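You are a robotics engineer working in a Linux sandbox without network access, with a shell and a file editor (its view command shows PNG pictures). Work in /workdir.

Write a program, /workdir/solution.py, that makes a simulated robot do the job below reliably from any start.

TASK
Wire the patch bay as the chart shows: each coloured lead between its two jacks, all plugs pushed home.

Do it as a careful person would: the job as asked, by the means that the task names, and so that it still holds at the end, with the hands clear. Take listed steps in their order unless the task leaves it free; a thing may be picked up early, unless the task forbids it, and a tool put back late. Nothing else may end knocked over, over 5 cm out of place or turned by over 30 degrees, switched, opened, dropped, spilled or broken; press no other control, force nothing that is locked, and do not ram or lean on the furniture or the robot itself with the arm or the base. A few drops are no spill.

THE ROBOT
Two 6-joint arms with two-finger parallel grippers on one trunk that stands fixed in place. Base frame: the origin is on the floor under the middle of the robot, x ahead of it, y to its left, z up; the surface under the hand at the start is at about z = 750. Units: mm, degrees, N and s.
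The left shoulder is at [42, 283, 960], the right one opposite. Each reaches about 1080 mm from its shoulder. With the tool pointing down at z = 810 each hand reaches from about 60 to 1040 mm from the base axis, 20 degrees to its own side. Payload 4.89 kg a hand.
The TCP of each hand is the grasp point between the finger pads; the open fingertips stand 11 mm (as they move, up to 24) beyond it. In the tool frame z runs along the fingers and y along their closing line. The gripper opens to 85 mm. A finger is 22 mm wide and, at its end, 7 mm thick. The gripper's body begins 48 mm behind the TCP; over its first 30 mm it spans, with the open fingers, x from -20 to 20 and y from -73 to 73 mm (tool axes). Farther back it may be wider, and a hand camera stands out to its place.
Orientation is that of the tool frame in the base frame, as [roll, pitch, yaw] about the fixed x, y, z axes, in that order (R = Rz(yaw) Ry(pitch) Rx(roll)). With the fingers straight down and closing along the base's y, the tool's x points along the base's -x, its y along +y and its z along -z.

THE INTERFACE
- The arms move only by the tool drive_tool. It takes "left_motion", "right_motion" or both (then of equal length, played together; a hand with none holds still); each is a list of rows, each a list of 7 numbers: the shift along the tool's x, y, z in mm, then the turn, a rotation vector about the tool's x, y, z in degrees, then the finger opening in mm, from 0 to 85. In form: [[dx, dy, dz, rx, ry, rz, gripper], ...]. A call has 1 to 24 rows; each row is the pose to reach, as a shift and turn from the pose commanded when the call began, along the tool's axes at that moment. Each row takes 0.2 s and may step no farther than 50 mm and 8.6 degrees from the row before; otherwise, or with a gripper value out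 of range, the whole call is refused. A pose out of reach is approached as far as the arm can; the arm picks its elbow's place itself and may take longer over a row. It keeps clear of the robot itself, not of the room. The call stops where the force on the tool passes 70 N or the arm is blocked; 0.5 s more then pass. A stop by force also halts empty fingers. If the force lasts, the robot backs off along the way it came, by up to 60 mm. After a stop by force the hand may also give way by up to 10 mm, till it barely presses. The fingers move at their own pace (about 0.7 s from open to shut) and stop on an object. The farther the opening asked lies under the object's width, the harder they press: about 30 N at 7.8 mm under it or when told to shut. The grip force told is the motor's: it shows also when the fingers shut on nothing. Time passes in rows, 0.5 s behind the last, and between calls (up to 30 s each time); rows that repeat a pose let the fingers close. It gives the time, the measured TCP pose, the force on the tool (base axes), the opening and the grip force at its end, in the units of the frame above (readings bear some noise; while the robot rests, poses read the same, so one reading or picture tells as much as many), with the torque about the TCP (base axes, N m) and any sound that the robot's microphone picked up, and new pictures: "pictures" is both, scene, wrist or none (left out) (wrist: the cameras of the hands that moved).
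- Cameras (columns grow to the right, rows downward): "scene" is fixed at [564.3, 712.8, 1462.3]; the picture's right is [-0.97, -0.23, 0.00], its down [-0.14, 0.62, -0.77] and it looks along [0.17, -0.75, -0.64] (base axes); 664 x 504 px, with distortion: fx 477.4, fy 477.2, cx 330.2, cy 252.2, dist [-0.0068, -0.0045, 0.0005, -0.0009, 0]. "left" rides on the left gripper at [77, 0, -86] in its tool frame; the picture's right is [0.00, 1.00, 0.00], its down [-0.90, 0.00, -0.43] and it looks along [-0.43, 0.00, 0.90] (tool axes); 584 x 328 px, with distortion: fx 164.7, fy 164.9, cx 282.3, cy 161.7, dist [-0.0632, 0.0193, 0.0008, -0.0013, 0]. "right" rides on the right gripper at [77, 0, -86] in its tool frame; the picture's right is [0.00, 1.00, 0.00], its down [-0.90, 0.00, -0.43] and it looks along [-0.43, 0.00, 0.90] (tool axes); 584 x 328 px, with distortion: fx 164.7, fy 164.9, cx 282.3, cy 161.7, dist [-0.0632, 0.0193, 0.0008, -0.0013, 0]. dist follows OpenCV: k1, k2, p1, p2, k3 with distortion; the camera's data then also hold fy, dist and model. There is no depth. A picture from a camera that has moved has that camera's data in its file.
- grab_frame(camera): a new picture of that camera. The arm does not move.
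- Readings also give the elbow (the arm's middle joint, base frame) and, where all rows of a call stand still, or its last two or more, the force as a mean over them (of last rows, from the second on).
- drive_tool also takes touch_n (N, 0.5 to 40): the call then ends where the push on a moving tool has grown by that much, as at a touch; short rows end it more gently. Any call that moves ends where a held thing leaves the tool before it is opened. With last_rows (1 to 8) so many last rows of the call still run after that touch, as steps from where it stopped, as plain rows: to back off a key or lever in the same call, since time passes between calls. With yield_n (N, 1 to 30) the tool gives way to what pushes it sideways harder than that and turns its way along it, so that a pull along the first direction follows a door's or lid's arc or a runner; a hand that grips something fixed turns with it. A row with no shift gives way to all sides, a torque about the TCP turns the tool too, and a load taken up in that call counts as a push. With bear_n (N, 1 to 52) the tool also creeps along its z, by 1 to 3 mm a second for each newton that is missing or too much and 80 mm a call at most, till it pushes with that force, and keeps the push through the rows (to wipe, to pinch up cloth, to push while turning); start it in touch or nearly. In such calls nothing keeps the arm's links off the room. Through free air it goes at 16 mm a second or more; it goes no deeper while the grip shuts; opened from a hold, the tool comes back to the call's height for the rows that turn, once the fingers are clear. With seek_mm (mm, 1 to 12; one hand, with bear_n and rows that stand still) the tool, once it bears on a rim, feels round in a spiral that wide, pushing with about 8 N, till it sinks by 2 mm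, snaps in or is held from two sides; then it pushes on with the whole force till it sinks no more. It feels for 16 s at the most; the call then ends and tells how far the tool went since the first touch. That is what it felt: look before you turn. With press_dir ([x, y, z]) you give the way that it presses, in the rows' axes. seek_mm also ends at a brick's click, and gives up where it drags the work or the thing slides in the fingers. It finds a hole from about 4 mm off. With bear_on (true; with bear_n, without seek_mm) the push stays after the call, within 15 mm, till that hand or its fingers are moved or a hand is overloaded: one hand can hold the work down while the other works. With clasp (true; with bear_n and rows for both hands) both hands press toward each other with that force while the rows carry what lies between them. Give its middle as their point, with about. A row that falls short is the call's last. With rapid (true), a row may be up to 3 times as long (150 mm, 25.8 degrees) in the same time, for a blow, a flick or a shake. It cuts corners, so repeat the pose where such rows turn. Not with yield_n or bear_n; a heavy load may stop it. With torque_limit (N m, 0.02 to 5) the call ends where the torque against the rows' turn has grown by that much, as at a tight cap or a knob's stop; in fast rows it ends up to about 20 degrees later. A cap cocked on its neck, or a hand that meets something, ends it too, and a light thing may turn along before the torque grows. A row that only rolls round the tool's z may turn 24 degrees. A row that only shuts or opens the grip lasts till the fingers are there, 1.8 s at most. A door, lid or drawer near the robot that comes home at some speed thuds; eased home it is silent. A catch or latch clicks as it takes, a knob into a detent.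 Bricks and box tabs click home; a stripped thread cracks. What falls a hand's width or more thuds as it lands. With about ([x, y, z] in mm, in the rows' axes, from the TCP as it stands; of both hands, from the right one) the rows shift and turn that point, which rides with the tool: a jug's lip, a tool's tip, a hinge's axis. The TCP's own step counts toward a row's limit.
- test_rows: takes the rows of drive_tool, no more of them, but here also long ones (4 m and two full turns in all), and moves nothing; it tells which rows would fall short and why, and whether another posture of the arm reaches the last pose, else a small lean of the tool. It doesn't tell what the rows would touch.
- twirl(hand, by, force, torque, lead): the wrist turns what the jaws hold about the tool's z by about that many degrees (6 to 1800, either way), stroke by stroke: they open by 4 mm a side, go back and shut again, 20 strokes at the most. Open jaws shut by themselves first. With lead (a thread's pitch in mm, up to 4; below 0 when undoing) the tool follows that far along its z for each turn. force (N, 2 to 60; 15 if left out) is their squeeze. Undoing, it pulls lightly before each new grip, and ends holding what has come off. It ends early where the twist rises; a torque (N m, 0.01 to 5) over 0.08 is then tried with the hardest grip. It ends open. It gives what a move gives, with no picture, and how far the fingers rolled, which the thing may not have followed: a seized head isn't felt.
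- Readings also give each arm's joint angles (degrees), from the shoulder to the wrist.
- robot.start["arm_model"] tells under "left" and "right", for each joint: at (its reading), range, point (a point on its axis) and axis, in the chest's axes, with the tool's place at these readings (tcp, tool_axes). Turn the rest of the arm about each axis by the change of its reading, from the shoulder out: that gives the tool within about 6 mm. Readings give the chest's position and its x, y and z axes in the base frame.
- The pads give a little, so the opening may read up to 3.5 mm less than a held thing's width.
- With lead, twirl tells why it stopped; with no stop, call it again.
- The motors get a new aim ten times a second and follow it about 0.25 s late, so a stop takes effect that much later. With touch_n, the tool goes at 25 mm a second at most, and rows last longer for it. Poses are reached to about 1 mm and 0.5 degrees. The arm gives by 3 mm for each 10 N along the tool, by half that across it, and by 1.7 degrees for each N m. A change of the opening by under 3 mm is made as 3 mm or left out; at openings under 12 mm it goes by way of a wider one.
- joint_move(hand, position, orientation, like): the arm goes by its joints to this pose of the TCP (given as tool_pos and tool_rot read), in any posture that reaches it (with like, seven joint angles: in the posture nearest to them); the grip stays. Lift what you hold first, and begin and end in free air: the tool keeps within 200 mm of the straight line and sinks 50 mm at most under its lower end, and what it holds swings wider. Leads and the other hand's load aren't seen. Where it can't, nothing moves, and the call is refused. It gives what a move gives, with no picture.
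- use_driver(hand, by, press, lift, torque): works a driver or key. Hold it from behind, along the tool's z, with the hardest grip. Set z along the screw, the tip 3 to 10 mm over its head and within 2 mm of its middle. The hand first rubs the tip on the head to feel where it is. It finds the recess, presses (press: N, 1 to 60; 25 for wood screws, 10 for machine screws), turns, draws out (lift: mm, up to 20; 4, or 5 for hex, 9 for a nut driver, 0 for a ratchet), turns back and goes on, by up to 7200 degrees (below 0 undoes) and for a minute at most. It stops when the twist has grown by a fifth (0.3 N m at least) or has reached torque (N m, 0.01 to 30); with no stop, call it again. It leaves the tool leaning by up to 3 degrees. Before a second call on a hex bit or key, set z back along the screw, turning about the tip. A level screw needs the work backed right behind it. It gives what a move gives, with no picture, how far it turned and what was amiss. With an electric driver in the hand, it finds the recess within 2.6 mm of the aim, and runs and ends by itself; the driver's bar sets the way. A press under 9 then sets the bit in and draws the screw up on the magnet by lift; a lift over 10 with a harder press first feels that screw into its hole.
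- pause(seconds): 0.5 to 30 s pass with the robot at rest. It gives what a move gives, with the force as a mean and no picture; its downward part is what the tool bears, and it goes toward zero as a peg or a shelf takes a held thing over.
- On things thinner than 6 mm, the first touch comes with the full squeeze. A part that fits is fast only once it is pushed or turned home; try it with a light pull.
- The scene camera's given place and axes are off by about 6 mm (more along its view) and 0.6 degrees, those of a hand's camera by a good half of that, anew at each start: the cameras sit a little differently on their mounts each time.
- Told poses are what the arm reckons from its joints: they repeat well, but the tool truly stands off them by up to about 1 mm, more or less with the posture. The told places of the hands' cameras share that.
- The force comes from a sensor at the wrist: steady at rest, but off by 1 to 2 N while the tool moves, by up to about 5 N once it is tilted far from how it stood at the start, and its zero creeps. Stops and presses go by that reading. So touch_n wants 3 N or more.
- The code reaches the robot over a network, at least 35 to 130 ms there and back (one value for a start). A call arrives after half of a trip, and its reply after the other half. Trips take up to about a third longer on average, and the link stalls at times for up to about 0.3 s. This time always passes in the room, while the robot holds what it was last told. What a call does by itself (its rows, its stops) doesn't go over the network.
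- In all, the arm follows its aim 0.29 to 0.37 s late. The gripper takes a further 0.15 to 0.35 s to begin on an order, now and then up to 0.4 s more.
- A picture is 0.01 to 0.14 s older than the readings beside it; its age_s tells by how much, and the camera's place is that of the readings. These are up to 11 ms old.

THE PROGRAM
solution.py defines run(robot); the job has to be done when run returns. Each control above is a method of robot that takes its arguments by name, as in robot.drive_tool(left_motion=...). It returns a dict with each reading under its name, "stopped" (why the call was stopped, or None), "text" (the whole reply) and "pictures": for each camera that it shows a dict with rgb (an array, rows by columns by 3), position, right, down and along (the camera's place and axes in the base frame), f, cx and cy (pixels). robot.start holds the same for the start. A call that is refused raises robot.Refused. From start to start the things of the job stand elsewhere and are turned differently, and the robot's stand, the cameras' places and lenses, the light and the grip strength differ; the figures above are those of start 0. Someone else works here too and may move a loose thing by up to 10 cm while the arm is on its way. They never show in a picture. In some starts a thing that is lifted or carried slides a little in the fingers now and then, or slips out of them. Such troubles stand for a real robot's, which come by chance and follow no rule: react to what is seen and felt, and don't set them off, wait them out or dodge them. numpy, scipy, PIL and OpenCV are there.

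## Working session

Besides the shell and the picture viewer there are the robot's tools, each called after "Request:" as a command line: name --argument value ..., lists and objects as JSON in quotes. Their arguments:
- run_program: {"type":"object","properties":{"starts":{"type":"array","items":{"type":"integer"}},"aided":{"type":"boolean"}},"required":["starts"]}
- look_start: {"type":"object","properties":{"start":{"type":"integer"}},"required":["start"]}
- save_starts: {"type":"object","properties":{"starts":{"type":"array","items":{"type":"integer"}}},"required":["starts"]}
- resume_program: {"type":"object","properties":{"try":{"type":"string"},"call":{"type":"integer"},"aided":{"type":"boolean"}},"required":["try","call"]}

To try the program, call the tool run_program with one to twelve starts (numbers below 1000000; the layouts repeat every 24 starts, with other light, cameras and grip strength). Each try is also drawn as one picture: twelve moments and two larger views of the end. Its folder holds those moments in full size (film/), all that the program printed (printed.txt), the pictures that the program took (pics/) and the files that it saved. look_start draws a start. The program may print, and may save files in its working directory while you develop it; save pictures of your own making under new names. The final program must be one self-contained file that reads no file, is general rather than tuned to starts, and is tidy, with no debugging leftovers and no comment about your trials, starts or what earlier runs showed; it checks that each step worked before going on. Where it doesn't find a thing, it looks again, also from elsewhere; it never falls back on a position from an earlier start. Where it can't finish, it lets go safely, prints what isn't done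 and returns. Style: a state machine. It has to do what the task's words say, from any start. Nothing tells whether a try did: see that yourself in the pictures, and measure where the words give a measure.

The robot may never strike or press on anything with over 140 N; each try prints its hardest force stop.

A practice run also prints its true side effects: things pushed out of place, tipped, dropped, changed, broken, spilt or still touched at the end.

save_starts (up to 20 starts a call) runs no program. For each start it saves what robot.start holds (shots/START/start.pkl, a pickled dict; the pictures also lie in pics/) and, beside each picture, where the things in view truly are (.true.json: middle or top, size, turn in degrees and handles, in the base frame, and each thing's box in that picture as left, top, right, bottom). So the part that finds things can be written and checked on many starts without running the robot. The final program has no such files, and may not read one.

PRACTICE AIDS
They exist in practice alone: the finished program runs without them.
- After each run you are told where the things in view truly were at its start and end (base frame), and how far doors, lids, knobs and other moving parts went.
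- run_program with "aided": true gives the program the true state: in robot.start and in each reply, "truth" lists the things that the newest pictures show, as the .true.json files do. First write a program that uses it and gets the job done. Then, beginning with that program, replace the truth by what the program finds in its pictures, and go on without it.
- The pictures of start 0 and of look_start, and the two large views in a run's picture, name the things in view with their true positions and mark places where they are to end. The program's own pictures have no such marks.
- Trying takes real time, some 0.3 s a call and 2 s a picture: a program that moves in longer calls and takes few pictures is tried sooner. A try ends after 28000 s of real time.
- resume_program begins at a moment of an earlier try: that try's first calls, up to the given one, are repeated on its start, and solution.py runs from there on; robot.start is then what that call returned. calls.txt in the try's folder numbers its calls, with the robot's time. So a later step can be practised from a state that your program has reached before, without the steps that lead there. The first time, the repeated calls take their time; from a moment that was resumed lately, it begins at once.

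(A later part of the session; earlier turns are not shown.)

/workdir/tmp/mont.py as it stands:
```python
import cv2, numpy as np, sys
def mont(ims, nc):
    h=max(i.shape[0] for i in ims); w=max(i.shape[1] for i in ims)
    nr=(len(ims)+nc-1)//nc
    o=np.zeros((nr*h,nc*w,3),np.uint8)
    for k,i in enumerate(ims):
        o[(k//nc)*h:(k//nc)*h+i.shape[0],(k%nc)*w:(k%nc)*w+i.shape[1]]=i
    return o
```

```bash
cd /workdir; cat devhead.py; cat tmp/x_abort.py; cat build.py; cat tmp/lg2; cat tmp/pm.py; cat dev.py
```

```text
import pickle as _pk, time as _tm, os as _os, traceback as _tb
_D = {"t": 0.0, "n": 0, "log": None, "t0": _tm.time(), "calls": 0}
np.set_printoptions(suppress=True, linewidth=200, legacy="1.25") if np.__version__ >= "2" else np.set_printoptions(suppress=True, linewidth=200)
def note(*a):
    if _D["log"] is None: _D["log"] = open("log.txt", "w")
    print(f"[{_D['t']:6.1f} c{_D['calls']} p{_D['n']}]", *a, file=_D["log"], flush=True)
def watch(robot):
    for name in ("drive_tool", "grab_frame", "pause"):
        def wrapped(*a, _f=getattr(robot, name), **k):
            r = _f(*a, **k); _D["t"] = r.get("time_s", _D["t"]); _D["calls"] += 1
            if r.get("stopped") and "touch_n" not in k: note("    STOPPED", r["stopped"])
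            return r
        setattr(robot, name, wrapped)
def _truth(truth, col):
    out = []
    for t in truth or []:
        if t["name"] == col + " plug":
            y = np.radians(t["yaw"]); ti = np.radians(t["tilt"])
            a = np.array([np.sin(y) * np.sin(ti), -np.cos(y) * np.sin(ti), -np.cos(ti)])
            out.append((np.array(t["centre"]) - 9 * a, a))
    return out
def against(p, view, colour):
    truth = _truth(getattr(view, "truth", None), colour)
    if not truth: return "-"
    c, a = min(truth, key=lambda q: np.linalg.norm(q[0] - p.centre)); d = p.centre - c; al = d @ a
    return f"TRUE along {al:.1f} off {(d - al * a).round(1)} ang {angle_between(a, p.axis):.1f}"
def dump(view, reply, arm, space):
    _D["n"] += 1; view.n = _D["n"]; view.truth = reply.get("truth"); _os.makedirs("d", exist_ok=True)
    d = {k: v for k, v in reply["pictures"][view.camera.name].items() if k != "rgb"}
    d.update(truth=view.truth, cam=view.camera.name, mount=view.camera.mount.copy(), gain=view.camera.gain, mat_level=view.camera.mat_level,
             arms={a.name: (a.p, a.R, a.width) for a in space.arms}, seated=dict(space.seated),
             sags={c: (s.bends, s.doubt) for c, s in space.sags.items()}, loose={c: (p.centre, p.axis, p.score) for c, p in space.loose.items()},
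             lying={c: (l.cord, [(p.centre, p.axis) for p in l.plugs]) for c, l in space.lying.items()},
             bay=space.bay and (space.bay.centre, space.bay.yaw), chart=space.chart and (space.chart.foot, space.chart.yaw), table=vars(space.table))
    _pk.dump(d, open(f"d/{view.n:03d}.pkl", "wb"))
    cv2.imwrite(f"d/{view.n:03d}.png", reply["pictures"][view.camera.name]["rgb"][..., ::-1])
def show(views, space):
    for v in views:
        im = np.ascontiguousarray((np.clip(v.rgb, 0, 1) * 255).astype(np.uint8)[..., ::-1])
        px = lambda p: tuple(np.clip(v.project(p), -5000, 5000).round().astype(int).tolist())
        ps = list(space.loose.values())
        for l in space.lying.values():
            for b in l.cord: cv2.circle(im, px(b[:3]), 1, (255, 0, 255), -1)
            ps += l.plugs
        for c in set(space.seated.values()):
            for b in space.cord(c): cv2.circle(im, px(b[:3]), 1, (255, 0, 255), -1)
        for p in ps:
            cv2.line(im, px(p.at(-16.)), px(p.at(16.)), (255, 255, 0), 1); cv2.circle(im, px(p.at(TIP)), 2, (0, 255, 255), 1)
        cv2.imwrite(f"d/o{v.n:03d}.jpg", im)
_MAXSET = 9
_RESUME = None
class _P(_pk.Pickler):
    def persistent_id(self, o):
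        if o is _D["robot"]: return "robot"
        if isinstance(o, type) and globals().get(o.__name__) is o and o.__module__ == Job.__module__: return o.__name__
        if isinstance(o, type) and o.__name__ == "Job": return "Job"
class _U(_pk.Unpickler):
    def persistent_load(self, k): return _D["robot"] if k == "robot" else globals()[k]
class Job(Job):
    def recover(self):
        if sum(self.setbacks.values()) >= _MAXSET + _D.get("set0", 0):
            note("ABORT"); self.work.look(); [self.work.look(a) for a in self.arms]
            return None
        return super().recover()
    def choose_lead(self):
        self.views = []
        for a in self.arms: a.reply = None
        try:
            with open(f"d/state_{_D['calls']}.pkl", "wb") as f: _P(f).dump((self, _D["n"]))
        except Exception as e: note("no snapshot", e)
        return super().choose_lead()
def run(robot):
    _D["robot"] = robot
    watch(robot)
    try:
        if _RESUME and robot.start.get("time_s", 0) > 1:
            job, _D["n"] = _U(open(f"/workdir/runs/{_RESUME[0]}/d/state_{_RESUME[1]}.pkl", "rb")).load(); _D["calls"] = _RESUME[1]
            _D["set0"] = sum(job.setbacks.values())
            job.survey = job.choose_lead
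            for k, v in dict(shifts=collections.Counter(), bay_sure=True).items():
                if not hasattr(job, k): setattr(job, k, v)
        else:
            job = Job(robot)
        job.run()
    except Exception:
        note("CRASH", _tb.format_exc()); print(_tb.format_exc()[-400:])
    note("END real", round(_tm.time() - _D["t0"]))
import glob,sys,re
parts=[open(f).read() for f in sorted(glob.glob('/workdir/parts/*.py'))]
text=''.join(parts)
if 'final' in sys.argv:
    text=''.join(l for l in text.splitlines(True) if not l.rstrip().endswith('#D'))
else:
    text+=open('/workdir/devhead.py').read()
    for extra in sys.argv[1:]: text+='\n'+open(extra).read()
compile(text,'solution.py','exec')
open('/workdir/solution.py','w').write(text); print(len(text.splitlines()),'lines')
#!/usr/bin/env python3
# lg2 RUN pfrom pto [width]: very condensed log by picture number
import sys,glob,re
f=sorted(glob.glob(f'/workdir/runs/{sys.argv[1]}')+glob.glob(f'/workdir/runs/{sys.argv[1]}_*'))[0]+'/log.txt'
a,b=int(sys.argv[2]),int(sys.argv[3]); w=int(sys.argv[4]) if len(sys.argv)>4 else 120
out=[]; last=None
for l in open(f).read().splitlines():
    m=re.match(r'\[ *([\d.]+) c(\d+) p(\d+)\] +(.*)',l)
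    if not m: out.append(l[:w]); continue
    p,t=int(m[3]),re.sub(r'\s+',' ',m[4]).replace('.0,',',').replace('.0]',']')
    if not a<=p<=b or re.match(r'seat |route|look_at|fixtures|STATE (choose|recover|plan_lead|seat_plug)|bay |calibrate|TRUE|-$|standing|in hand|hanging|inspect',t): continue
    if t.startswith('second ['): t='2nd '+t[8:].split(']]')[0]
    k=t.split()[0]
    if k in('2nd','peck') and last==k: out.pop()
    last=k; out.append((f'c{m[2]} ' if k=='STATE' else '')+f'p{p} '+t.replace('STATE ','').replace("sound ['heard: ","<")[:w])
s=''
for o in out: s+=('\n' if o[0]=='c' else ' | ')+o
print(s)
import sys; sys.path.insert(0,'/workdir/tmp')
from mont import *
import glob,os
# pm.py ncol scale RUN/N[:crop] ...
nc=int(sys.argv[1]); sc=float(sys.argv[2]); ims=[]
for a in sys.argv[3:]:
    if '/' in a: r,n=a.split('/')
    else: n=a
    run=glob.glob('/workdir/runs/'+r.replace('s','_start'))[0]
    crop=None
    if ':' in n: n,c=n.split(':'); crop=list(map(int,c.split(',')))
    f=f'{run}/d/o{int(n[1:]):03d}.jpg' if n[0]=='o' else f'{run}/d/{int(n):03d}.png'
    if not os.path.exists(f): f=f'{run}/d/{int(n.lstrip("o")):03d}.png'
    i=cv2.imread(f); s=sc
    if crop: i=i[crop[1]:crop[3],crop[0]:crop[2]]; s=sc*min(584/i.shape[1],328/i.shape[0])
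    elif i.shape[0]>400: s=sc*.8
    i=cv2.resize(i,None,fx=s,fy=s,interpolation=cv2.INTER_CUBIC if s>1 else cv2.INTER_AREA); cv2.putText(i,r+'/'+n,(5,18),0,0.6,(0,255,255),2); ims.append(i)
cv2.imwrite('/workdir/tmp/v.png',mont(ims,nc))
import glob,sys,pickle,json,time
def note(*a): print(*a)
for f in sorted(glob.glob('/workdir/parts/*.py')): exec(compile(open(f).read(),f,'exec'))
sys.path.insert(0,'/workdir/tmp')
from mont import mont
np.set_printoptions(suppress=True,linewidth=160,legacy="1.25")
def start_views(s):
    st=pickle.load(open(f'/workdir/shots/{s}/start.pkl','rb'))
    return st,[View(Camera(n,st['pictures'][n]),st['pictures'][n],None if n=='scene' else 85) for n in ('scene','left','right')]
def ld(run,n): return pickle.load(open(glob.glob(f'/workdir/runs/{run}*')[0]+f'/{n}.pkl','rb'))
def bgr(v): return np.ascontiguousarray((np.clip(v.rgb,0,1)*255).astype(np.uint8)[...,::-1])
class Fake:
    def __init__(s,st): s.start=st
def put(arm,p,R):
    arm.read({arm.name+'_tool_pos':p,arm.name+'_tool_rot':Rotation.from_matrix(R).as_euler('xyz',degrees=True),arm.name+'_ft_force':[0,0,0],arm.name+'_gripper_width':28})
def fake_space(s):
    st,vs=start_views(s); T=Table(vs); V=vs[0]; arms=[Arm(Fake(st),n) for n in ('left','right')]; sp=Space(arms,T)
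    sp.chart=search_chart(V,T.point(T.front+400,(T.left+T.right)/2),360,bearing(T.axes[:,0])-90+np.arange(-40,41,2.))[0]
    sp.bay=search_bay([V],T.point(T.front+280,(T.left+T.right)/2),300,bearing(T.axes[:,0])-90+np.arange(-35,36,1.),{})[0]
    sp.mark(V)
    for a in arms: put(a,*sp.rest_pose(a))
    return sp,V,sp.chart.read(V)
def draw(v,leads={},plugs=(),scale=1.0):
    im=cv2.resize(bgr(v),None,fx=scale,fy=scale,interpolation=cv2.INTER_CUBIC)
    def px(p): return tuple(np.clip((v.project(p)+.5)*scale-.5,-5000,5000).round().astype(int).tolist())
    ps=list(plugs)
    for c,l in leads.items():
        for b in l.cord: cv2.circle(im,px(b[:3]),1,(255,0,255),-1)
        ps+=l.plugs
    for p in ps:
        cv2.line(im,px(p.at(-16.)),px(p.at(16.)),(255,255,0),1); cv2.circle(im,px(p.at(TIP)),2,(0,255,255),1)
    return im
def cmp_plug(p,truth):
    if not truth: return None
    c,a=min(truth,key=lambda q:np.linalg.norm(q[0]-p.centre)); d=p.centre-c; al=d@a
    return f'along {al:.1f} off {(d-al*a).round(1)} ang {angle_between(a,p.axis):.1f} score {p.score:.2f}'
def rundir(run): return (glob.glob(f'/workdir/runs/{run}')+sorted(glob.glob(f'/workdir/runs/{run}*')))[0]
def dd(run,n):
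    r=rundir(run); d=pickle.load(open(f'{r}/d/{n:03d}.pkl','rb')); d['rgb']=cv2.imread(f'{r}/d/{n:03d}.png')[...,::-1].copy(); return d
def restore(run,n):
    """space with the state at picture n"""
    d=dd(run,n); s=int(rundir(run).split('start')[-1].split('_')[0])
    st=pickle.load(open(f'/workdir/shots/{s%24}/start.pkl','rb'))
    T=Table.__new__(Table); vars(T).update(d['table'])
    arms=[Arm(Fake(st),k) for k in ('left','right')]; sp=Space(arms,T)
    sp.bay=Bay(*d['bay']); sp.chart=Chart(*d['chart']); sp.seated=d['seated']; sp.loose={c:Plug(*v) for c,v in d['loose'].items()}
    sp.sags={c:Sag(*v) for c,v in d.get('sags',{}).items()}
    sp.lying={c:Lead(cord,[Plug(*p) for p in ps]) for c,(cord,ps) in d['lying'].items()}
    for _ in range(2):
        for a in arms: put(a,*sp.rest_pose(a)); a.stand_by()
    for a in arms: put(a,*d['arms'][a.name][:2]); a.width=d['arms'][a.name][2]
    return sp
def rview(run,n,sp=None):
    d=dd(run,n); cam=Camera(d['cam'],d); cam.mount=d['mount']; cam.gain=d['gain']; cam.mat_share=2.; cam.mat_level=d['mat_level']
    v=View(cam,d,None if d['cam']=='scene' else d['arms'][d['cam']][2]); v.truth=d['truth']; v.n=n; v.d=d
    if sp:
        keep=[(a.p,a.R,a.width) for a in sp.arms]
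        for a in sp.arms: put(a,*d['arms'][a.name][:2])
        sp.mark(v,next((a for a in sp.arms if a.name==d['cam']),None))
        for a,k in zip(sp.arms,keep): put(a,*k[:2]); a.width=k[2]
    return v
W={'red': [(0, 0), (1, 1)], 'blue': [(0, 1), (1, 0)], 'yellow': [(0, 2), (1, 3)], 'green': [(0, 3), (1, 5)], 'white': [(0, 4), (1, 4)], 'purple': [(0, 6), (1, 7)], 'orange': [(0, 7), (1, 6)]}
BGR={'red':(0,0,255),'blue':(255,80,0),'yellow':(0,230,230),'green':(0,180,0),'white':(255,255,255),'purple':(200,0,160),'orange':(0,130,255)}
def topmap(sp,extra=(),sc=1.0):
    T=sp.table; im=np.full((int(760*sc),int(1400*sc),3),60,np.uint8)
    def px(p): q=np.asarray(p)@T.axes; return int((T.left+30-q[1])*sc),int((T.front+680-q[0])*sc)
    cv2.rectangle(im,px(T.point(T.front,T.left)),px(T.point(T.back,T.right)),(90,110,90),-1)
    for b in sp.fixtures():
        for p in b.rim(4.): cv2.circle(im,px(p),1,(0,0,0),-1)
    for j in JACKS: cv2.circle(im,px(sp.bay.jack(j)),int(6*sc),BGR.get(sp.seated.get(j),(150,150,150)),-1 if j in sp.seated else 1)
    for c,l in sp.lying.items():
        for b in l.beads: cv2.circle(im,px(b[:3]),int(b[3]*sc),BGR[c],1)
    for p in extra: cv2.circle(im,px(p),2,(255,0,255),-1)
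    return im
def dump(*a): pass
def show(*a): pass
def against(*a): return ''
def fake_work(sp):
    w=Work.__new__(Work); w.space=sp; w.arms=sp.arms; return w
exec('def _truth'+open('/workdir/devhead.py').read().split('def _truth')[1].split('def dump')[0])
true_plugs=_truth
```

```bash
cd /workdir; for s in 59 68 74; do echo "== $s"; grep -E " placed | remedy|SETBACK|second plan|  side|   hanging" runs/024_start$s/log.txt | cut -c1-190; done
```

```text
== 59
[ 144.8 c55 p22]    hanging [-37. -20. -50.] [0.2] 0.98 TRUE along -2.3 off [ 3.4 -1.8  0.7] ang 5.4
[ 144.8 c55 p22]    side -72 1.7 (0, 0) -13.0
[ 230.5 c105 p29]    placed red [-10. -40.  25.] tilt 26 cost 14 fault 10
[ 230.5 c105 p29]    remedy gain 10.9 effort 0.2 left 35.0 0.0 0.0 [-63]
[ 292.2 c126 p35]    placed red [-18. -41.  28.] tilt 8 cost 6 fault 0
[ 420.4 c167 p46]    hanging [-48. -10. -68.] [0.] 1.06 TRUE along -4.6 off [ 7.4 -7.1  2.1] ang 12.0
[ 420.4 c167 p46]    side -93 5.5 (0, 1) -4.0
[ 420.4 c167 p46] SETBACK no free way was found
[ 508.2 c196 p53]    hanging [-50. -18. -80.] [0.] 1.04 TRUE along -0.0 off [ 2.8 -1.4  0.7] ang 12.0
[ 508.2 c196 p53]    side -85 4.3 (0, 1) -19.0
[ 598.9 c245 p60]    placed blue [-29. -50.  23.] tilt 32 cost 1 fault 0
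[ 626.4 c255 p64]    placed red [-21. -40.  29.] tilt 4 cost 3 fault 0
[ 648.1 c264 p68]    placed blue [-29. -50.  23.] tilt 33 cost 2 fault 0
[ 648.1 c264 p68]   second plan 2.4 right 45.0 1.0 28.0 leans [-48, -48] [[-20, -64], [-40, -64]]
[ 856.4 c359 p82]    hanging [-45.   3. -62.] [0.] 1.03 TRUE along -5.6 off [  6.5 -14.2   3.4] ang 13.0
[ 856.4 c359 p82]    side -89 0.7 (0, 2) -24.0
[ 937.9 c405 p89]    placed yellow [-44. -34.  23.] tilt 33 cost 82 fault 10
[ 937.9 c405 p89]    remedy gain 79.9 effort 41.8 right 45.0 0.0 33.1 [-34, -34, -34]
[ 975.5 c415 p91]    hanging [-44. -28. -68.] [0.] 0.93 TRUE along -15.4 off [ 11.8 -15.4   3.7] ang 13.0
[ 975.5 c415 p91]    side -58 0.7 (0, 2) -59.0
[1057.1 c461 p98]    placed yellow [-47. -34.  22.] tilt 38 cost 86 fault 10
[1057.1 c461 p98]    remedy gain 84.7 effort 48.3 right 45.0 0.0 44.6 [-33, -33, -33]
[1095.4 c473 p100]    hanging [-47. -25. -80.] [0.] 0.92 TRUE along -8.3 off [ 6.9 -7.8  2. ] ang 13.0
[1095.4 c473 p100]    side -62 2.1 (0, 2) -53.0
[1180.0 c522 p107]    placed yellow [-47. -38.  22.] tilt 38 cost 90 fault 0
[1180.0 c522 p107]    remedy gain 88.4 effort 61.8 right 45.0 0.0 55.7 [-33, -33]
[1218.2 c534 p109]    hanging [-50. -18. -80.] [0.2] 0.94 TRUE along -9.6 off [ 5.4 -8.4  1.8] ang 8.4
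[1218.2 c534 p109]    side -55 2.4 (0, 2) -73.0
[1299.4 c580 p116]    placed yellow [-49. -34.  22.] tilt 36 cost 92 fault 0
[1424.6 c622 p127]    hanging [-50.  14. -74.] [0.2] 0.96 TRUE along 13.0 off [-6.  18.4 -2.5] ang 1.4
[1424.6 c622 p127]    side -101 0.7 (0, 3) -23.0
[1507.4 c670 p134]    placed green [-25. -37.  24.] tilt 26 cost 13 fault 10
[1507.4 c670 p134]    remedy gain 10.7 effort 0.5 right 35.0 0.0 0.0 [-48, -48]
[1569.5 c693 p140]    placed green [-23. -33.  25.] tilt 24 cost 4 fault 0
[1708.3 c736 p151]    hanging [-45.  -3. -56.] [0.] 0.66 TRUE along -2.0 off [ 2.  -1.6  0.5] ang 11.0
[1708.3 c736 p151]    side -81 0.8 (0, 4) -24.0
[1798.6 c787 p158]    placed white [-29. -33.  22.] tilt 48 cost 17 fault 10
[1798.6 c787 p158]    remedy gain 16.2 effort 6.3 right 45.0 0.0 5.9 [-48, -48]
[1807.2 c789 p159] SETBACK the plug is not where it was
[1824.7 c797 p163]    placed white [-27. -33.  23.] tilt 29 cost 7 fault 3
[1957.5 c840 p174]    hanging [-51.  23. -74.] [0.2] 1.01 -
[1957.5 c840 p174]    side -109 1.4 (0, 6) -19.0
[2051.8 c888 p181]    placed purple [-21. -40.  25.] tilt 24 cost 15 fault 10
[2051.8 c888 p181]    remedy gain 11.6 effort 0.3 right 35.0 0.0 0.0 [-108]
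[2109.4 c909 p187]    placed purple [-22. -37.  28.] tilt 2 cost 3 fault 0
[2242.0 c950 p198]    hanging [-42.  26. -68.] [0.] 0.92 -
[2242.0 c950 p198]    side -92 17.2 (0, 7) -48.0
[2328.9 c995 p205]    placed orange [-39. -26.  25.] tilt 21 cost 36 fault 0
[2328.9 c995 p205]    remedy gain 34.7 effort 10.2 right 45.0 0.0 8.9 [-64, -79, -79]
[2390.7 c1016 p211]    placed orange [-28. -24.  21.] tilt 33 cost 10 fault 0
[2390.7 c1016 p211]    remedy gain 9.1 effort 9.6 right 45.0 0.0 7.2 [-64, -79, -79]
[2413.6 c1024 p215]    placed orange [-27. -25.  22.] tilt 35 cost 9 fault 0
[2413.6 c1024 p215]    remedy gain 8.1 effort 8.6 right 45.0 0.0 5.7 [-63, -78, -78]
[2413.6 c1024 p215]   second plan 9.1 right 45.0 5.7 20.0 leans [-63, -63, -63] [[-20, -32], [-20, -48], [-40, -64]]
[2515.9 c1078 p222]    placed purple [-28. -39.  29.] tilt 1 cost 3 fault 0
[2515.9 c1078 p222]   second plan 2.7 right 35.0 0.0 28.0 leans [-124, -109, -109, -109, -109, -94, -79, -79, -79] [[-40, -48], [-40, -48], [-40, -64], [-20, -80], [0, -96], [0, -96], [0, -9
[2616.9 c1129 p229]    placed white [-27. -34.  26.] tilt 25 cost 4 fault 0
[2616.9 c1129 p229]   second plan 4.0 left 35.0 2.6 20.0 leans [-78, -93, -93] [[-20, -48], [-20, -48], [0, -64]]
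[2768.5 c1214 p236]    placed green [-22. -33.  26.] tilt 27 cost 6 fault 0
[2768.5 c1214 p236]   second plan 5.5 left 35.0 0.8 28.0 leans [-79, -79, -79, -79, -79, -94, -94, -94, -94] [[-40, -48], [-20, -64], [0, -80], [20, -96], [40, -96], [40, -96], [60, -96], [8
[2894.5 c1271 p243]    placed yellow [-50. -35.  22.] tilt 38 cost 91 fault 0
[2894.5 c1271 p243]   second plan 65.9 left 45.0 48.2 20.0 leans [-64, -79, -79, -79, -79] [[-20, -32], [-20, -32], [0, -48], [20, -64], [40, -64]]
[2924.2 c1280 p244] SETBACK the fingers stopped at 3 mm
[2982.2 c1298 p250]    placed red [-41. -60.  -0.] tilt 11 cost 3 fault 0
[3009.0 c1307 p254]    placed yellow [-31. -45.   4.] tilt 70 cost 135 fault 0
[3009.0 c1307 p254]   second plan 129.0 left 45.0 102.2 20.0 leans [-48, -63, -63, -78, -78, -78] [[-20, -64], [-20, -64], [0, -64], [0, -64], [20, -64], [40, -64]]
[3009.0 c1307 p254] SETBACK the loose plug cannot be brought to its jack
[3036.8 c1317 p258]    placed yellow [-32. -44.   4.] tilt 69 cost 140 fault 0
[3036.8 c1317 p258]   second plan 128.5 left 45.0 101.9 20.0 leans [-48, -63, -63, -78, -78, -93, -93] [[-20, -64], [-20, -64], [0, -64], [0, -64], [20, -64], [20, -64], [40, -64]]
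[3036.8 c1317 p258] SETBACK the loose plug cannot be brought to its jack
[3064.2 c1327 p262]    placed yellow [-32. -44.   4.] tilt 71 cost 140 fault 0
[3064.2 c1327 p262]   second plan 121.9 left 45.0 94.6 20.0 leans [-48, -63, -63, -78, -78, -78] [[-20, -64], [-20, -64], [0, -64], [0, -64], [20, -64], [40, -64]]
[3064.2 c1327 p262] SETBACK the loose plug cannot be brought to its jack
[3091.1 c1337 p266]    placed yellow [-32. -45.   4.] tilt 69 cost 153 fault 0
[3091.1 c1337 p266]   second plan 128.8 left 45.0 102.1 20.0 leans [-49, -64, -79, -79, -79, -79] [[-20, -64], [-20, -64], [-20, -64], [0, -64], [20, -64], [40, -64]]
[3091.1 c1337 p266] SETBACK the loose plug cannot be brought to its jack
[3117.0 c1347 p270]    placed yellow [-32. -45.   4.] tilt 71 cost 151 fault 0
[3117.0 c1347 p270]   second plan 121.4 left 45.0 94.1 20.0 leans [-48, -63, -63, -78, -78, -93, -93] [[-20, -64], [-20, -64], [0, -64], [0, -64], [20, -64], [20, -64], [40, -64]]
[3117.0 c1347 p270] SETBACK the loose plug cannot be brought to its jack
[3142.9 c1357 p274]    placed yellow [-32. -45.   4.] tilt 70 cost 164 fault 0
[3142.9 c1357 p274]   second plan 127.9 left 45.0 101.1 20.0 leans [-49, -64, -64, -79, -79, -79] [[-20, -64], [-20, -64], [0, -64], [0, -64], [20, -64], [40, -64]]
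[3142.9 c1357 p274] SETBACK the loose plug cannot be brought to its jack
== 68
[ 163.7 c57 p22]    hanging [-44.   9. -56.] [0.2] 1.02 TRUE along 7.0 off [-3.  13.2 -1.2] ang 0.7
[ 163.7 c57 p22]    side -97 3.6 (0, 0) -0.0
[ 279.6 c129 p29]    placed red [ -3. -41.  25.] tilt 21 cost 20 fault 9
[ 279.6 c129 p29]    remedy gain 16.7 effort 0.3 left 35.0 0.0 0.0 [-105]
[ 352.0 c154 p35]    placed red [-14. -42.  27.] tilt 14 cost 5 fault 0
[ 472.7 c194 p46]    hanging [-52.   4. -68.] [0.] 1.01 TRUE along 1.8 off [-1.3  3.4 -0.6] ang 12.0
[ 472.7 c194 p46]    side -94 4.6 (0, 1) -0.0
[ 559.0 c243 p53]    placed blue [-15. -49.  26.] tilt 20 cost 3 fault 0
[ 578.8 c251 p57]    placed blue [-14. -49.  26.] tilt 21 cost 3 fault 0
[ 578.8 c251 p57]   second plan 3.1 right 35.0 0.0 28.0 leans [-46, -46] [[-20, -64], [-40, -64]]
[ 719.0 c317 p66]    hanging [-50.  42. -80.] [0.2] 1.0 TRUE along 1.2 off [-0.2  3.4 -0.3] ang 4.3
[ 719.0 c317 p66]    side -110 0.6 (0, 2) -16.0
[ 804.8 c366 p73]    placed yellow [-35. -51.  27.] tilt 15 cost 5 fault 3
[ 944.6 c409 p84]    hanging [-48.  21. -68.] [0.] 0.96 TRUE along 8.0 off [-2.  13.9 -1.8] ang 10.0
[ 944.6 c409 p84]    side -94 0.7 (0, 3) -21.0
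[1026.7 c458 p91]    placed green [-24. -38.  24.] tilt 24 cost 13 fault 10
[1026.7 c458 p91]    remedy gain 10.1 effort 0.5 right 35.0 0.0 0.1 [-46, -46]
[1083.4 c479 p97]    placed green [-21. -32.  26.] tilt 18 cost 6 fault 0
[1219.3 c522 p108]    hanging [-40.  38. -68.] [0.] 0.69 TRUE along 9.2 off [ 1.2 16.4 -2.3] ang 10.0
[1219.3 c522 p108]    side -109 0.8 (0, 4) -6.0
[1307.0 c572 p115]    placed white [-20. -40.  25.] tilt 22 cost 11 fault 10
[1307.0 c572 p115]    remedy gain 10.2 effort 0.4 right 35.0 0.0 0.0 [-46, -46]
[1369.4 c595 p121]    placed white [-17. -34.  26.] tilt 17 cost 1 fault 0
[1494.7 c637 p132]    hanging [-25.  16. -56.] [0.2] 1.04 -
[1494.7 c637 p132]    side -102 1.8 (0, 6) -6.0
[1584.0 c686 p139]    placed purple [-14. -37.  24.] tilt 27 cost 17 fault 10
[1584.0 c686 p139]    remedy gain 13.0 effort 0.3 right 35.0 0.0 0.0 [-60]
[1641.6 c708 p145]    placed purple [-21. -43.  28.] tilt 7 cost 5 fault 0
[1769.7 c751 p156]    hanging [-49.  14. -44.] [0.] 0.93 -
[1769.7 c751 p156]    side -61 4.9 (0, 7) -46.0
[1858.3 c797 p163]    placed orange [-63. -37.  24.] tilt 32 cost 1025 fault 0
[1858.3 c797 p163]    remedy gain 1023.9 effort 78.9 right 45.0 28.5 50.9 [-91, -76, -76]
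[1893.1 c808 p165]    hanging [ -5.  30. -50.] [0.] 0.81 -
[1893.1 c808 p165]    side -150 24.5 (0, 7) 14.0
[1893.1 c808 p165] SETBACK the lead hangs the wrong way round
[1937.3 c824 p170]    placed purple [-58. -51.   4.] tilt 74 cost 45 fault 10
[1937.3 c824 p170]    remedy gain 40.5 effort 3.8 right 45.0 0.0 2.7 [-136, -121, -121]
[2009.0 c849 p176]    placed purple [-49. -61.  12.] tilt 52 cost 13 fault 10
[2009.0 c849 p176]    remedy gain 8.7 effort 0.6 right 35.0 0.0 0.0 [-121, -121]
[2072.9 c871 p182]    placed purple [-51. -60.  14.] tilt 46 cost 3 fault 0
[2218.4 c916 p193]    hanging [-31.  19. -50.] [0.2] 1.02 -
[2218.4 c916 p193]    side -77 22.4 (0, 7) -46.0
[2299.8 c980 p195] SETBACK the plug did not snap home
[2315.0 c994 p195] SETBACK a cord holds the hand back
[2328.7 c1008 p195] SETBACK a cord holds the hand back
[2342.6 c1022 p195] SETBACK a cord holds the hand back
[2401.6 c1042 p203] SETBACK the orange lead is not where it was
[2421.7 c1053 p209] SETBACK the orange lead is not where it was
[2438.0 c1062 p214] SETBACK the orange lead is not where it was
[2463.4 c1071 p218]    placed purple [-39. -64.  -6.] tilt 83 cost 29 fault 0
[2463.4 c1071 p218]   second plan 29.4 right 45.0 24.8 28.0 leans [-135, -135, -135, -135, -135] [[-40, -64], [-20, -64], [0, -64], [20, -64], [40, -64]]
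[2547.8 c1121 p220] SETBACK the plug wedges in its jack
== 74
[ 142.4 c55 p22]    hanging [-45.  -3. -56.] [0.2] 0.98 TRUE along 4.9 off [-2.9  9.1 -0.8] ang 2.9
[ 142.4 c55 p22]    side -86 2.5 (0, 0) -11.0
[ 226.5 c103 p29]    placed red [-10. -41.  26.] tilt 22 cost 16 fault 10
[ 226.5 c103 p29]    remedy gain 12.1 effort 0.3 right 35.0 0.0 0.0 [-100]
[ 286.7 c126 p35]    placed red [-17. -39.  28.] tilt 9 cost 3 fault 0
[ 423.4 c171 p46]    hanging [-40.  21. -56.] [0.] 1.02 TRUE along -1.7 off [ 2.4 -3.   0.8] ang 11.0
[ 423.4 c171 p46]    side -118 16.8 (0, 1) -11.0
[ 509.3 c223 p53]    placed blue [-36. -31.  26.] tilt 21 cost 22 fault 0
[ 509.3 c223 p53]    remedy gain 20.7 effort 21.0 left 45.0 0.0 16.7 [-41, -41]
[ 550.1 c235 p55]    hanging [-49.   7. -74.] [0.2] 0.97 TRUE along 12.2 off [-2.3 14.8 -1. ] ang 0.8
[ 550.1 c235 p55]    side -88 2.7 (0, 1) -26.0
[ 635.7 c284 p62]    placed blue [-17. -44.  26.] tilt 20 cost 1 fault 0
[ 665.2 c295 p66]    placed red [-49. -16. -25.] tilt 17 cost 1025 fault 0
[ 665.2 c295 p66]    remedy gain 1022.1 effort 4.4 left 35.0 28.5 0.0 [-176]
[ 728.5 c317 p72]    placed red [-29. -31.  27.] tilt 14 cost 3 fault 0
[ 747.3 c325 p76]    placed blue [-19. -45.  26.] tilt 24 cost 1 fault 0
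[ 747.3 c325 p76]   second plan 1.0 right 35.0 0.0 28.0 leans [-86, -86] [[-20, -48], [-40, -64]]
[ 878.0 c389 p85]    hanging [-48.  17. -62.] [0.2] 1.02 TRUE along -0.7 off [ 2.9 -0.8  0.5] ang 2.5
[ 878.0 c389 p85]    side -105 1.3 (0, 2) -10.0
[ 959.3 c436 p92]    placed yellow [-21. -47.  29.] tilt 11 cost 2 fault 0
[1079.6 c476 p103]    hanging [-48.  14. -92.] [0.] 0.95 TRUE along -3.5 off [  5.  -10.    2.6] ang 13.0
[1079.6 c476 p103]    side -101 0.7 (0, 3) -21.0
[1164.8 c526 p110]    placed green [  8. -81.  -4.] tilt 77 cost 132 fault 10
[1164.8 c526 p110]    remedy gain 117.3 effort 110.6 left 45.0 0.0 99.4 [-56, -56, -56, -56, -56]
[1199.3 c536 p112]    hanging [ -29.   43. -122.] [0.] 0.92 TRUE along 5.4 off [ 5.   3.7 -1.2] ang 14.0
[1199.3 c536 p112]    side -111 1.2 (0, 3) -11.0
[1288.5 c587 p119]    placed green [ -0. -60.  -4.] tilt 81 cost 1035 fault 10
[1288.5 c587 p119]    remedy gain 1019.8 effort 1000.0
[1322.8 c599 p121]    hanging [-47.  10. -98.] [0.] 1.01 TRUE along -13.7 off [ -0.  -20.6   5.1] ang 14.0
[1322.8 c599 p121]    side -72 1.0 (0, 3) -50.0
[1410.1 c650 p128]    placed green [-36. -43.  -4.] tilt 79 cost 1010 fault 10
[1410.1 c650 p128]    remedy gain 995.2 effort 1000.0
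[1446.9 c662 p130]    hanging [-43. -12. -92.] [0.] 0.85 TRUE along -33.0 off [  3.5 -39.1   9.8] ang 14.0
[1446.9 c662 p130]    side -54 1.2 (0, 3) -66.0
[1536.4 c715 p137]    placed green [ 17. -82.  -9.] tilt 92 cost 1010 fault 10
[1561.7 c725 p141]    placed yellow [-21. -48.  29.] tilt 8 cost 2 fault 0
[1696.5 c768 p152]    hanging [-45.  -3. -62.] [0.] 0.73 TRUE along 4.7 off [-0.5  5.1 -0.4] ang 11.0
[1696.5 c768 p152]    side -86 2.2 (0, 4) -11.0
[1784.6 c817 p159]    placed white [-13. -41.  25.] tilt 26 cost 11 fault 10
[1784.6 c817 p159]    remedy gain 10.2 effort 0.4 right 35.0 0.0 0.0 [-86, -86]
[1846.4 c839 p165]    placed white [-17. -44.  28.] tilt 13 cost 1 fault 0
[2044.4 c905 p181]    hanging [-45.  38. -86.] [0.2] 0.94 -
[2044.4 c905 p181]    side -115 3.1 (0, 6) -20.0
[2131.8 c952 p188]    placed purple [-27. -35.  25.] tilt 25 cost 19 fault 10
[2131.8 c952 p188]    remedy gain 11.0 effort 0.2 right 35.0 0.0 0.0 [-71]
[2198.5 c976 p194]    placed purple [-24. -33.  28.] tilt 5 cost 16 fault 0
[2198.5 c976 p194]    remedy gain 7.9 effort 0.2 left 35.0 0.0 0.0 [-86]
[2265.7 c999 p200]    placed purple [-24. -34.  29.] tilt 8 cost 17 fault 0
[2265.7 c999 p200]    remedy gain 8.6 effort 0.1 right 35.0 0.0 0.0 [-70]
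[2328.5 c1022 p206]    placed purple [-24. -33.  28.] tilt 6 cost 14 fault 0
[2455.2 c1063 p217]    hanging [-13.  51. -68.] [-0.2] 0.37 -
[2455.2 c1063 p217] SETBACK the lead does not hang freely
[2611.8 c1114 p229]    hanging [-25.  50. -86.] [0.2] 0.86 -
[2611.8 c1114 p229]    side -94 21.4 (0, 7) -71.0
[2707.2 c1167 p237]    placed orange [-56. -15.  30.] tilt 16 cost 1025 fault 0
[2707.2 c1167 p237]    remedy gain 1023.9 effort 99.8 right 35.0 28.5 64.3 [-101, -101, -101, -101, -101, -101]
[2758.4 c1180 p239]    hanging [-33.  37. -86.] [0.2] 1.04 -
[2758.4 c1180 p239]    side -93 11.1 (0, 7) -56.0
[2848.7 c1227 p246]    placed orange [-52. -30.  28.] tilt 19 cost 187 fault 0
[2848.7 c1227 p246]    remedy gain 184.8 effort 161.9 right 35.0 0.0 120.8 [19, 19, 4, 4, -11, -26, -41, -56, -56, -71, -71, -71]
[2894.0 c1240 p248]    hanging [-49. -22. -92.] [0.2] 0.89 -
[2894.0 c1240 p248]    side -21 8.9 (0, 7) -86.0
[2976.5 c1287 p255]    placed orange [ 30. -30.  -8.] tilt 90 cost 1000 fault 0
[2976.5 c1287 p255]    remedy gain 998.9 effort 1000.0
[3010.4 c1298 p257]    hanging [  26.   45. -152.] [0.2] 0.81 -
[3010.4 c1298 p257]    side -135 45.0 (0, 7) -70.0
[3134.8 c1376 p264]    placed orange [ 66.  -3. -29.] tilt 64 cost 1025 fault 0
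[3168.7 c1388 p269]    placed purple [-23. -71.  16.] tilt 49 cost 44 fault 0
[3194.2 c1398 p273]    placed orange [ 67.  -2. -30.] tilt 63 cost 1025 fault 0
[3194.2 c1398 p273]   second plan 1000.0
[3194.2 c1398 p273] SETBACK the loose plug cannot be brought to its jack
[3216.5 c1407 p277]    placed orange [ 67.  -2. -30.] tilt 62 cost 1031 fault 0
[3216.5 c1407 p277]   second plan 1000.0
[3216.5 c1407 p277] SETBACK the loose plug cannot be brought to its jack
[3239.3 c1416 p281]    placed orange [ 67.  -2. -30.] tilt 63 cost 1037 fault 0
[3239.3 c1416 p281]   second plan 1000.0
[3239.3 c1416 p281] SETBACK the loose plug cannot be brought to its jack
[3279.5 c1429 p284]    hanging [-28.  17. -62.] [0.] 0.64 -
[3279.5 c1429 p284]    side -32 5.1 (0, 7) -75.0
[3362.3 c1476 p291]    placed orange [ 10. -47.  -5.] tilt 87 cost 1000 fault 0
[3385.0 c1485 p295]    placed orange [ 10. -46.  -6.] tilt 99 cost 1000 fault 0
[3385.0 c1485 p295]   second plan 1000.0
[3385.0 c1485 p295] SETBACK the loose plug cannot be brought to its jack
[3411.6 c1495 p299]    placed orange [ 10. -45.  -7.] tilt 96 cost 1006 fault 0
[3411.6 c1495 p299]   second plan 1000.0
[3411.6 c1495 p299] SETBACK the loose plug cannot be brought to its jack
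[3438.1 c1505 p303]    placed orange [ 10. -45.  -7.] tilt 94 cost 1012 fault 0
[3438.1 c1505 p303]   second plan 1000.0
[3438.1 c1505 p303] SETBACK the loose plug cannot be brought to its jack
[3478.5 c1518 p306]    hanging [-30.   9. -68.] [0.2] 0.69 -
[3478.5 c1518 p306]    side -31 5.4 (0, 7) -86.0
[3567.3 c1568 p313]    placed orange [-20. -42.  -5.] tilt 88 cost 1000 fault 0
[3592.6 c1578 p317]    placed orange [-21. -41.  -6.] tilt 90 cost 1000 fault 0
[3592.6 c1578 p317]   second plan 1000.0
[3592.6 c1578 p317] SETBACK the loose plug cannot be brought to its jack
[3629.1 c1590 p322]    placed purple [-22. -72.  16.] tilt 44 cost 1000 fault 0
[3629.1 c1590 p322]   second plan 1000.0
[3629.1 c1590 p322] SETBACK the loose plug cannot be brought to its jack
```

```bash
cd /workdir; tmp/lg2 024_start59 76 100 150; tmp/lg2 024_start59 240 254 150; python3 tmp/pm.py 3 1.0 024s59/82 83 84 85 o88 o89 o243 244 o250 275; ls runs/024_start59
```

```text
 | p76 width 4.1 30.3 [-0.6 -0. 1. ] [ 1.4 1.6 -0.4]
c343 p77 find_lead yellow | p80 direct 3.6 least 0.6 2 plugs ('right', 45, 2.9, -88, (0.6778874560137849, 265.0))
c349 p80 take_first yellow | p81 last look [-0.2 0.3 0. ] 0.4 0.95 1.0 | TRUE along 3.1 off [0. 0. 0.] ang 0.2 | p81 width 13.9 30.6 [-0.4 -0.1 0.3] [-0.3 -0.7 2. ]
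c354 p81 bring_first yellow | p82 side -89 0.7 (0, 2) -24.0 | p84 peck 0.0 275 8.0 | p84 <snap']
c399 p86 check_second yellow | p89 2nd [-44, -34, 23, 0.87, [0.52, -0.18 | p89 placed yellow [-44. -34. 23.] tilt 33 cost 82 fault 10 | p89 remedy gain 79.9 effort 41.8 right 45.0 0.0 33.1 [-34, -34, -34]
c405 p89 unplug yellow | p89 unplug grasp right 0.4 35.0 -94 -49 | p90 last look [0. 0. 0.] 0.0 0.96 1.0 | TRUE along 0.0 off [0.7 1.8 0. ] ang 0.0 | p90 width 13.6 30.4 [0.1 0.3 0.1] [ 0.5 -0.5 0.9] | p90 <pop'] | p90 pulled [-0.9 0.3 -0.5] 13.6
c412 p90 bring_first yellow | p91 side -58 0.7 (0, 2) -59.0 | p93 peck 0.0 310 11.0 | p93 <snap']
c455 p95 check_second yellow | p98 2nd [-47, -34, 22, 0.87, [0.57, -0.2 | p98 placed yellow [-47. -34. 22.] tilt 38 cost 86 fault 10 | p98 remedy gain 84.7 effort 48.3 right 45.0 0.0 44.6 [-33, -33, -33]
c461 p98 unplug yellow | p98 unplug grasp right 0.4 35.0 -80 -63 | p99 last look [0. 0. 0.] 0.0 0.92 1.0 | TRUE along 0.0 off [0.5 1.7 0. ] ang 0.0 | p99 width 13.9 31.2 [ 0.2 -0.6 0.7] [0. 0.2 0.4] | p99 <pop'] | p99 pulled [-1. 1.2 -0.8] 13.9
c470 p99 bring_first yellow | p100 side -62 2.1 (0, 2) -53.0

c1264 p240 take_second yellow | p243 2nd [-50, -35, 22, 0.89, [0.6, -0.12 | p243 placed yellow [-50. -35. 22.] tilt 38 cost 91 fault 0 | p243 second plan 65.9 left 45.0 48.2 20.0 leans [-64, -79, -79, -79, -79] [[-20, -32], [-20, -32], [0, -48], [20, -64], [40, -64]] | p243 after red 113.2 | p244 last look [-0.1 -0. 0.1] 1.6 0.34 0.91 | TRUE along -23.4 off [11.7 -1. 5.4] ang 22.6 | p244 width 2.7 31.0 [-0.1 0.1 -2.1] [-3.2 -0.6 3.5] | p244 SETBACK the fingers stopped at 3 mm
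c1286 p245 check_second red | p250 2nd [-41, -60, -0, 0.91, [-0.14, -0.13 | p250 placed red [-41. -60. -0.] tilt 11 cost 3 fault 0
c1300 p251 take_second yellow | p254 2nd [-31, -45, 4, 0.79, [0.77, -0.54 | p254 placed yellow [-31. -45. 4.] tilt 70 cost 135 fault 0 | p254 second plan 129.0 left 45.0 102.2 20.0 leans [-48, -63, -63, -78, -78, -78] [[-20, -64], [-20, -64], [0, -64], [0, -64], [20, -64], [40, -64]] | p254 after red 1000.0 | p254 SETBACK the loose plug cannot be brought to its jack
calls.txt
d
film
film.png
log.txt
pics
printed.txt
solution.py
```

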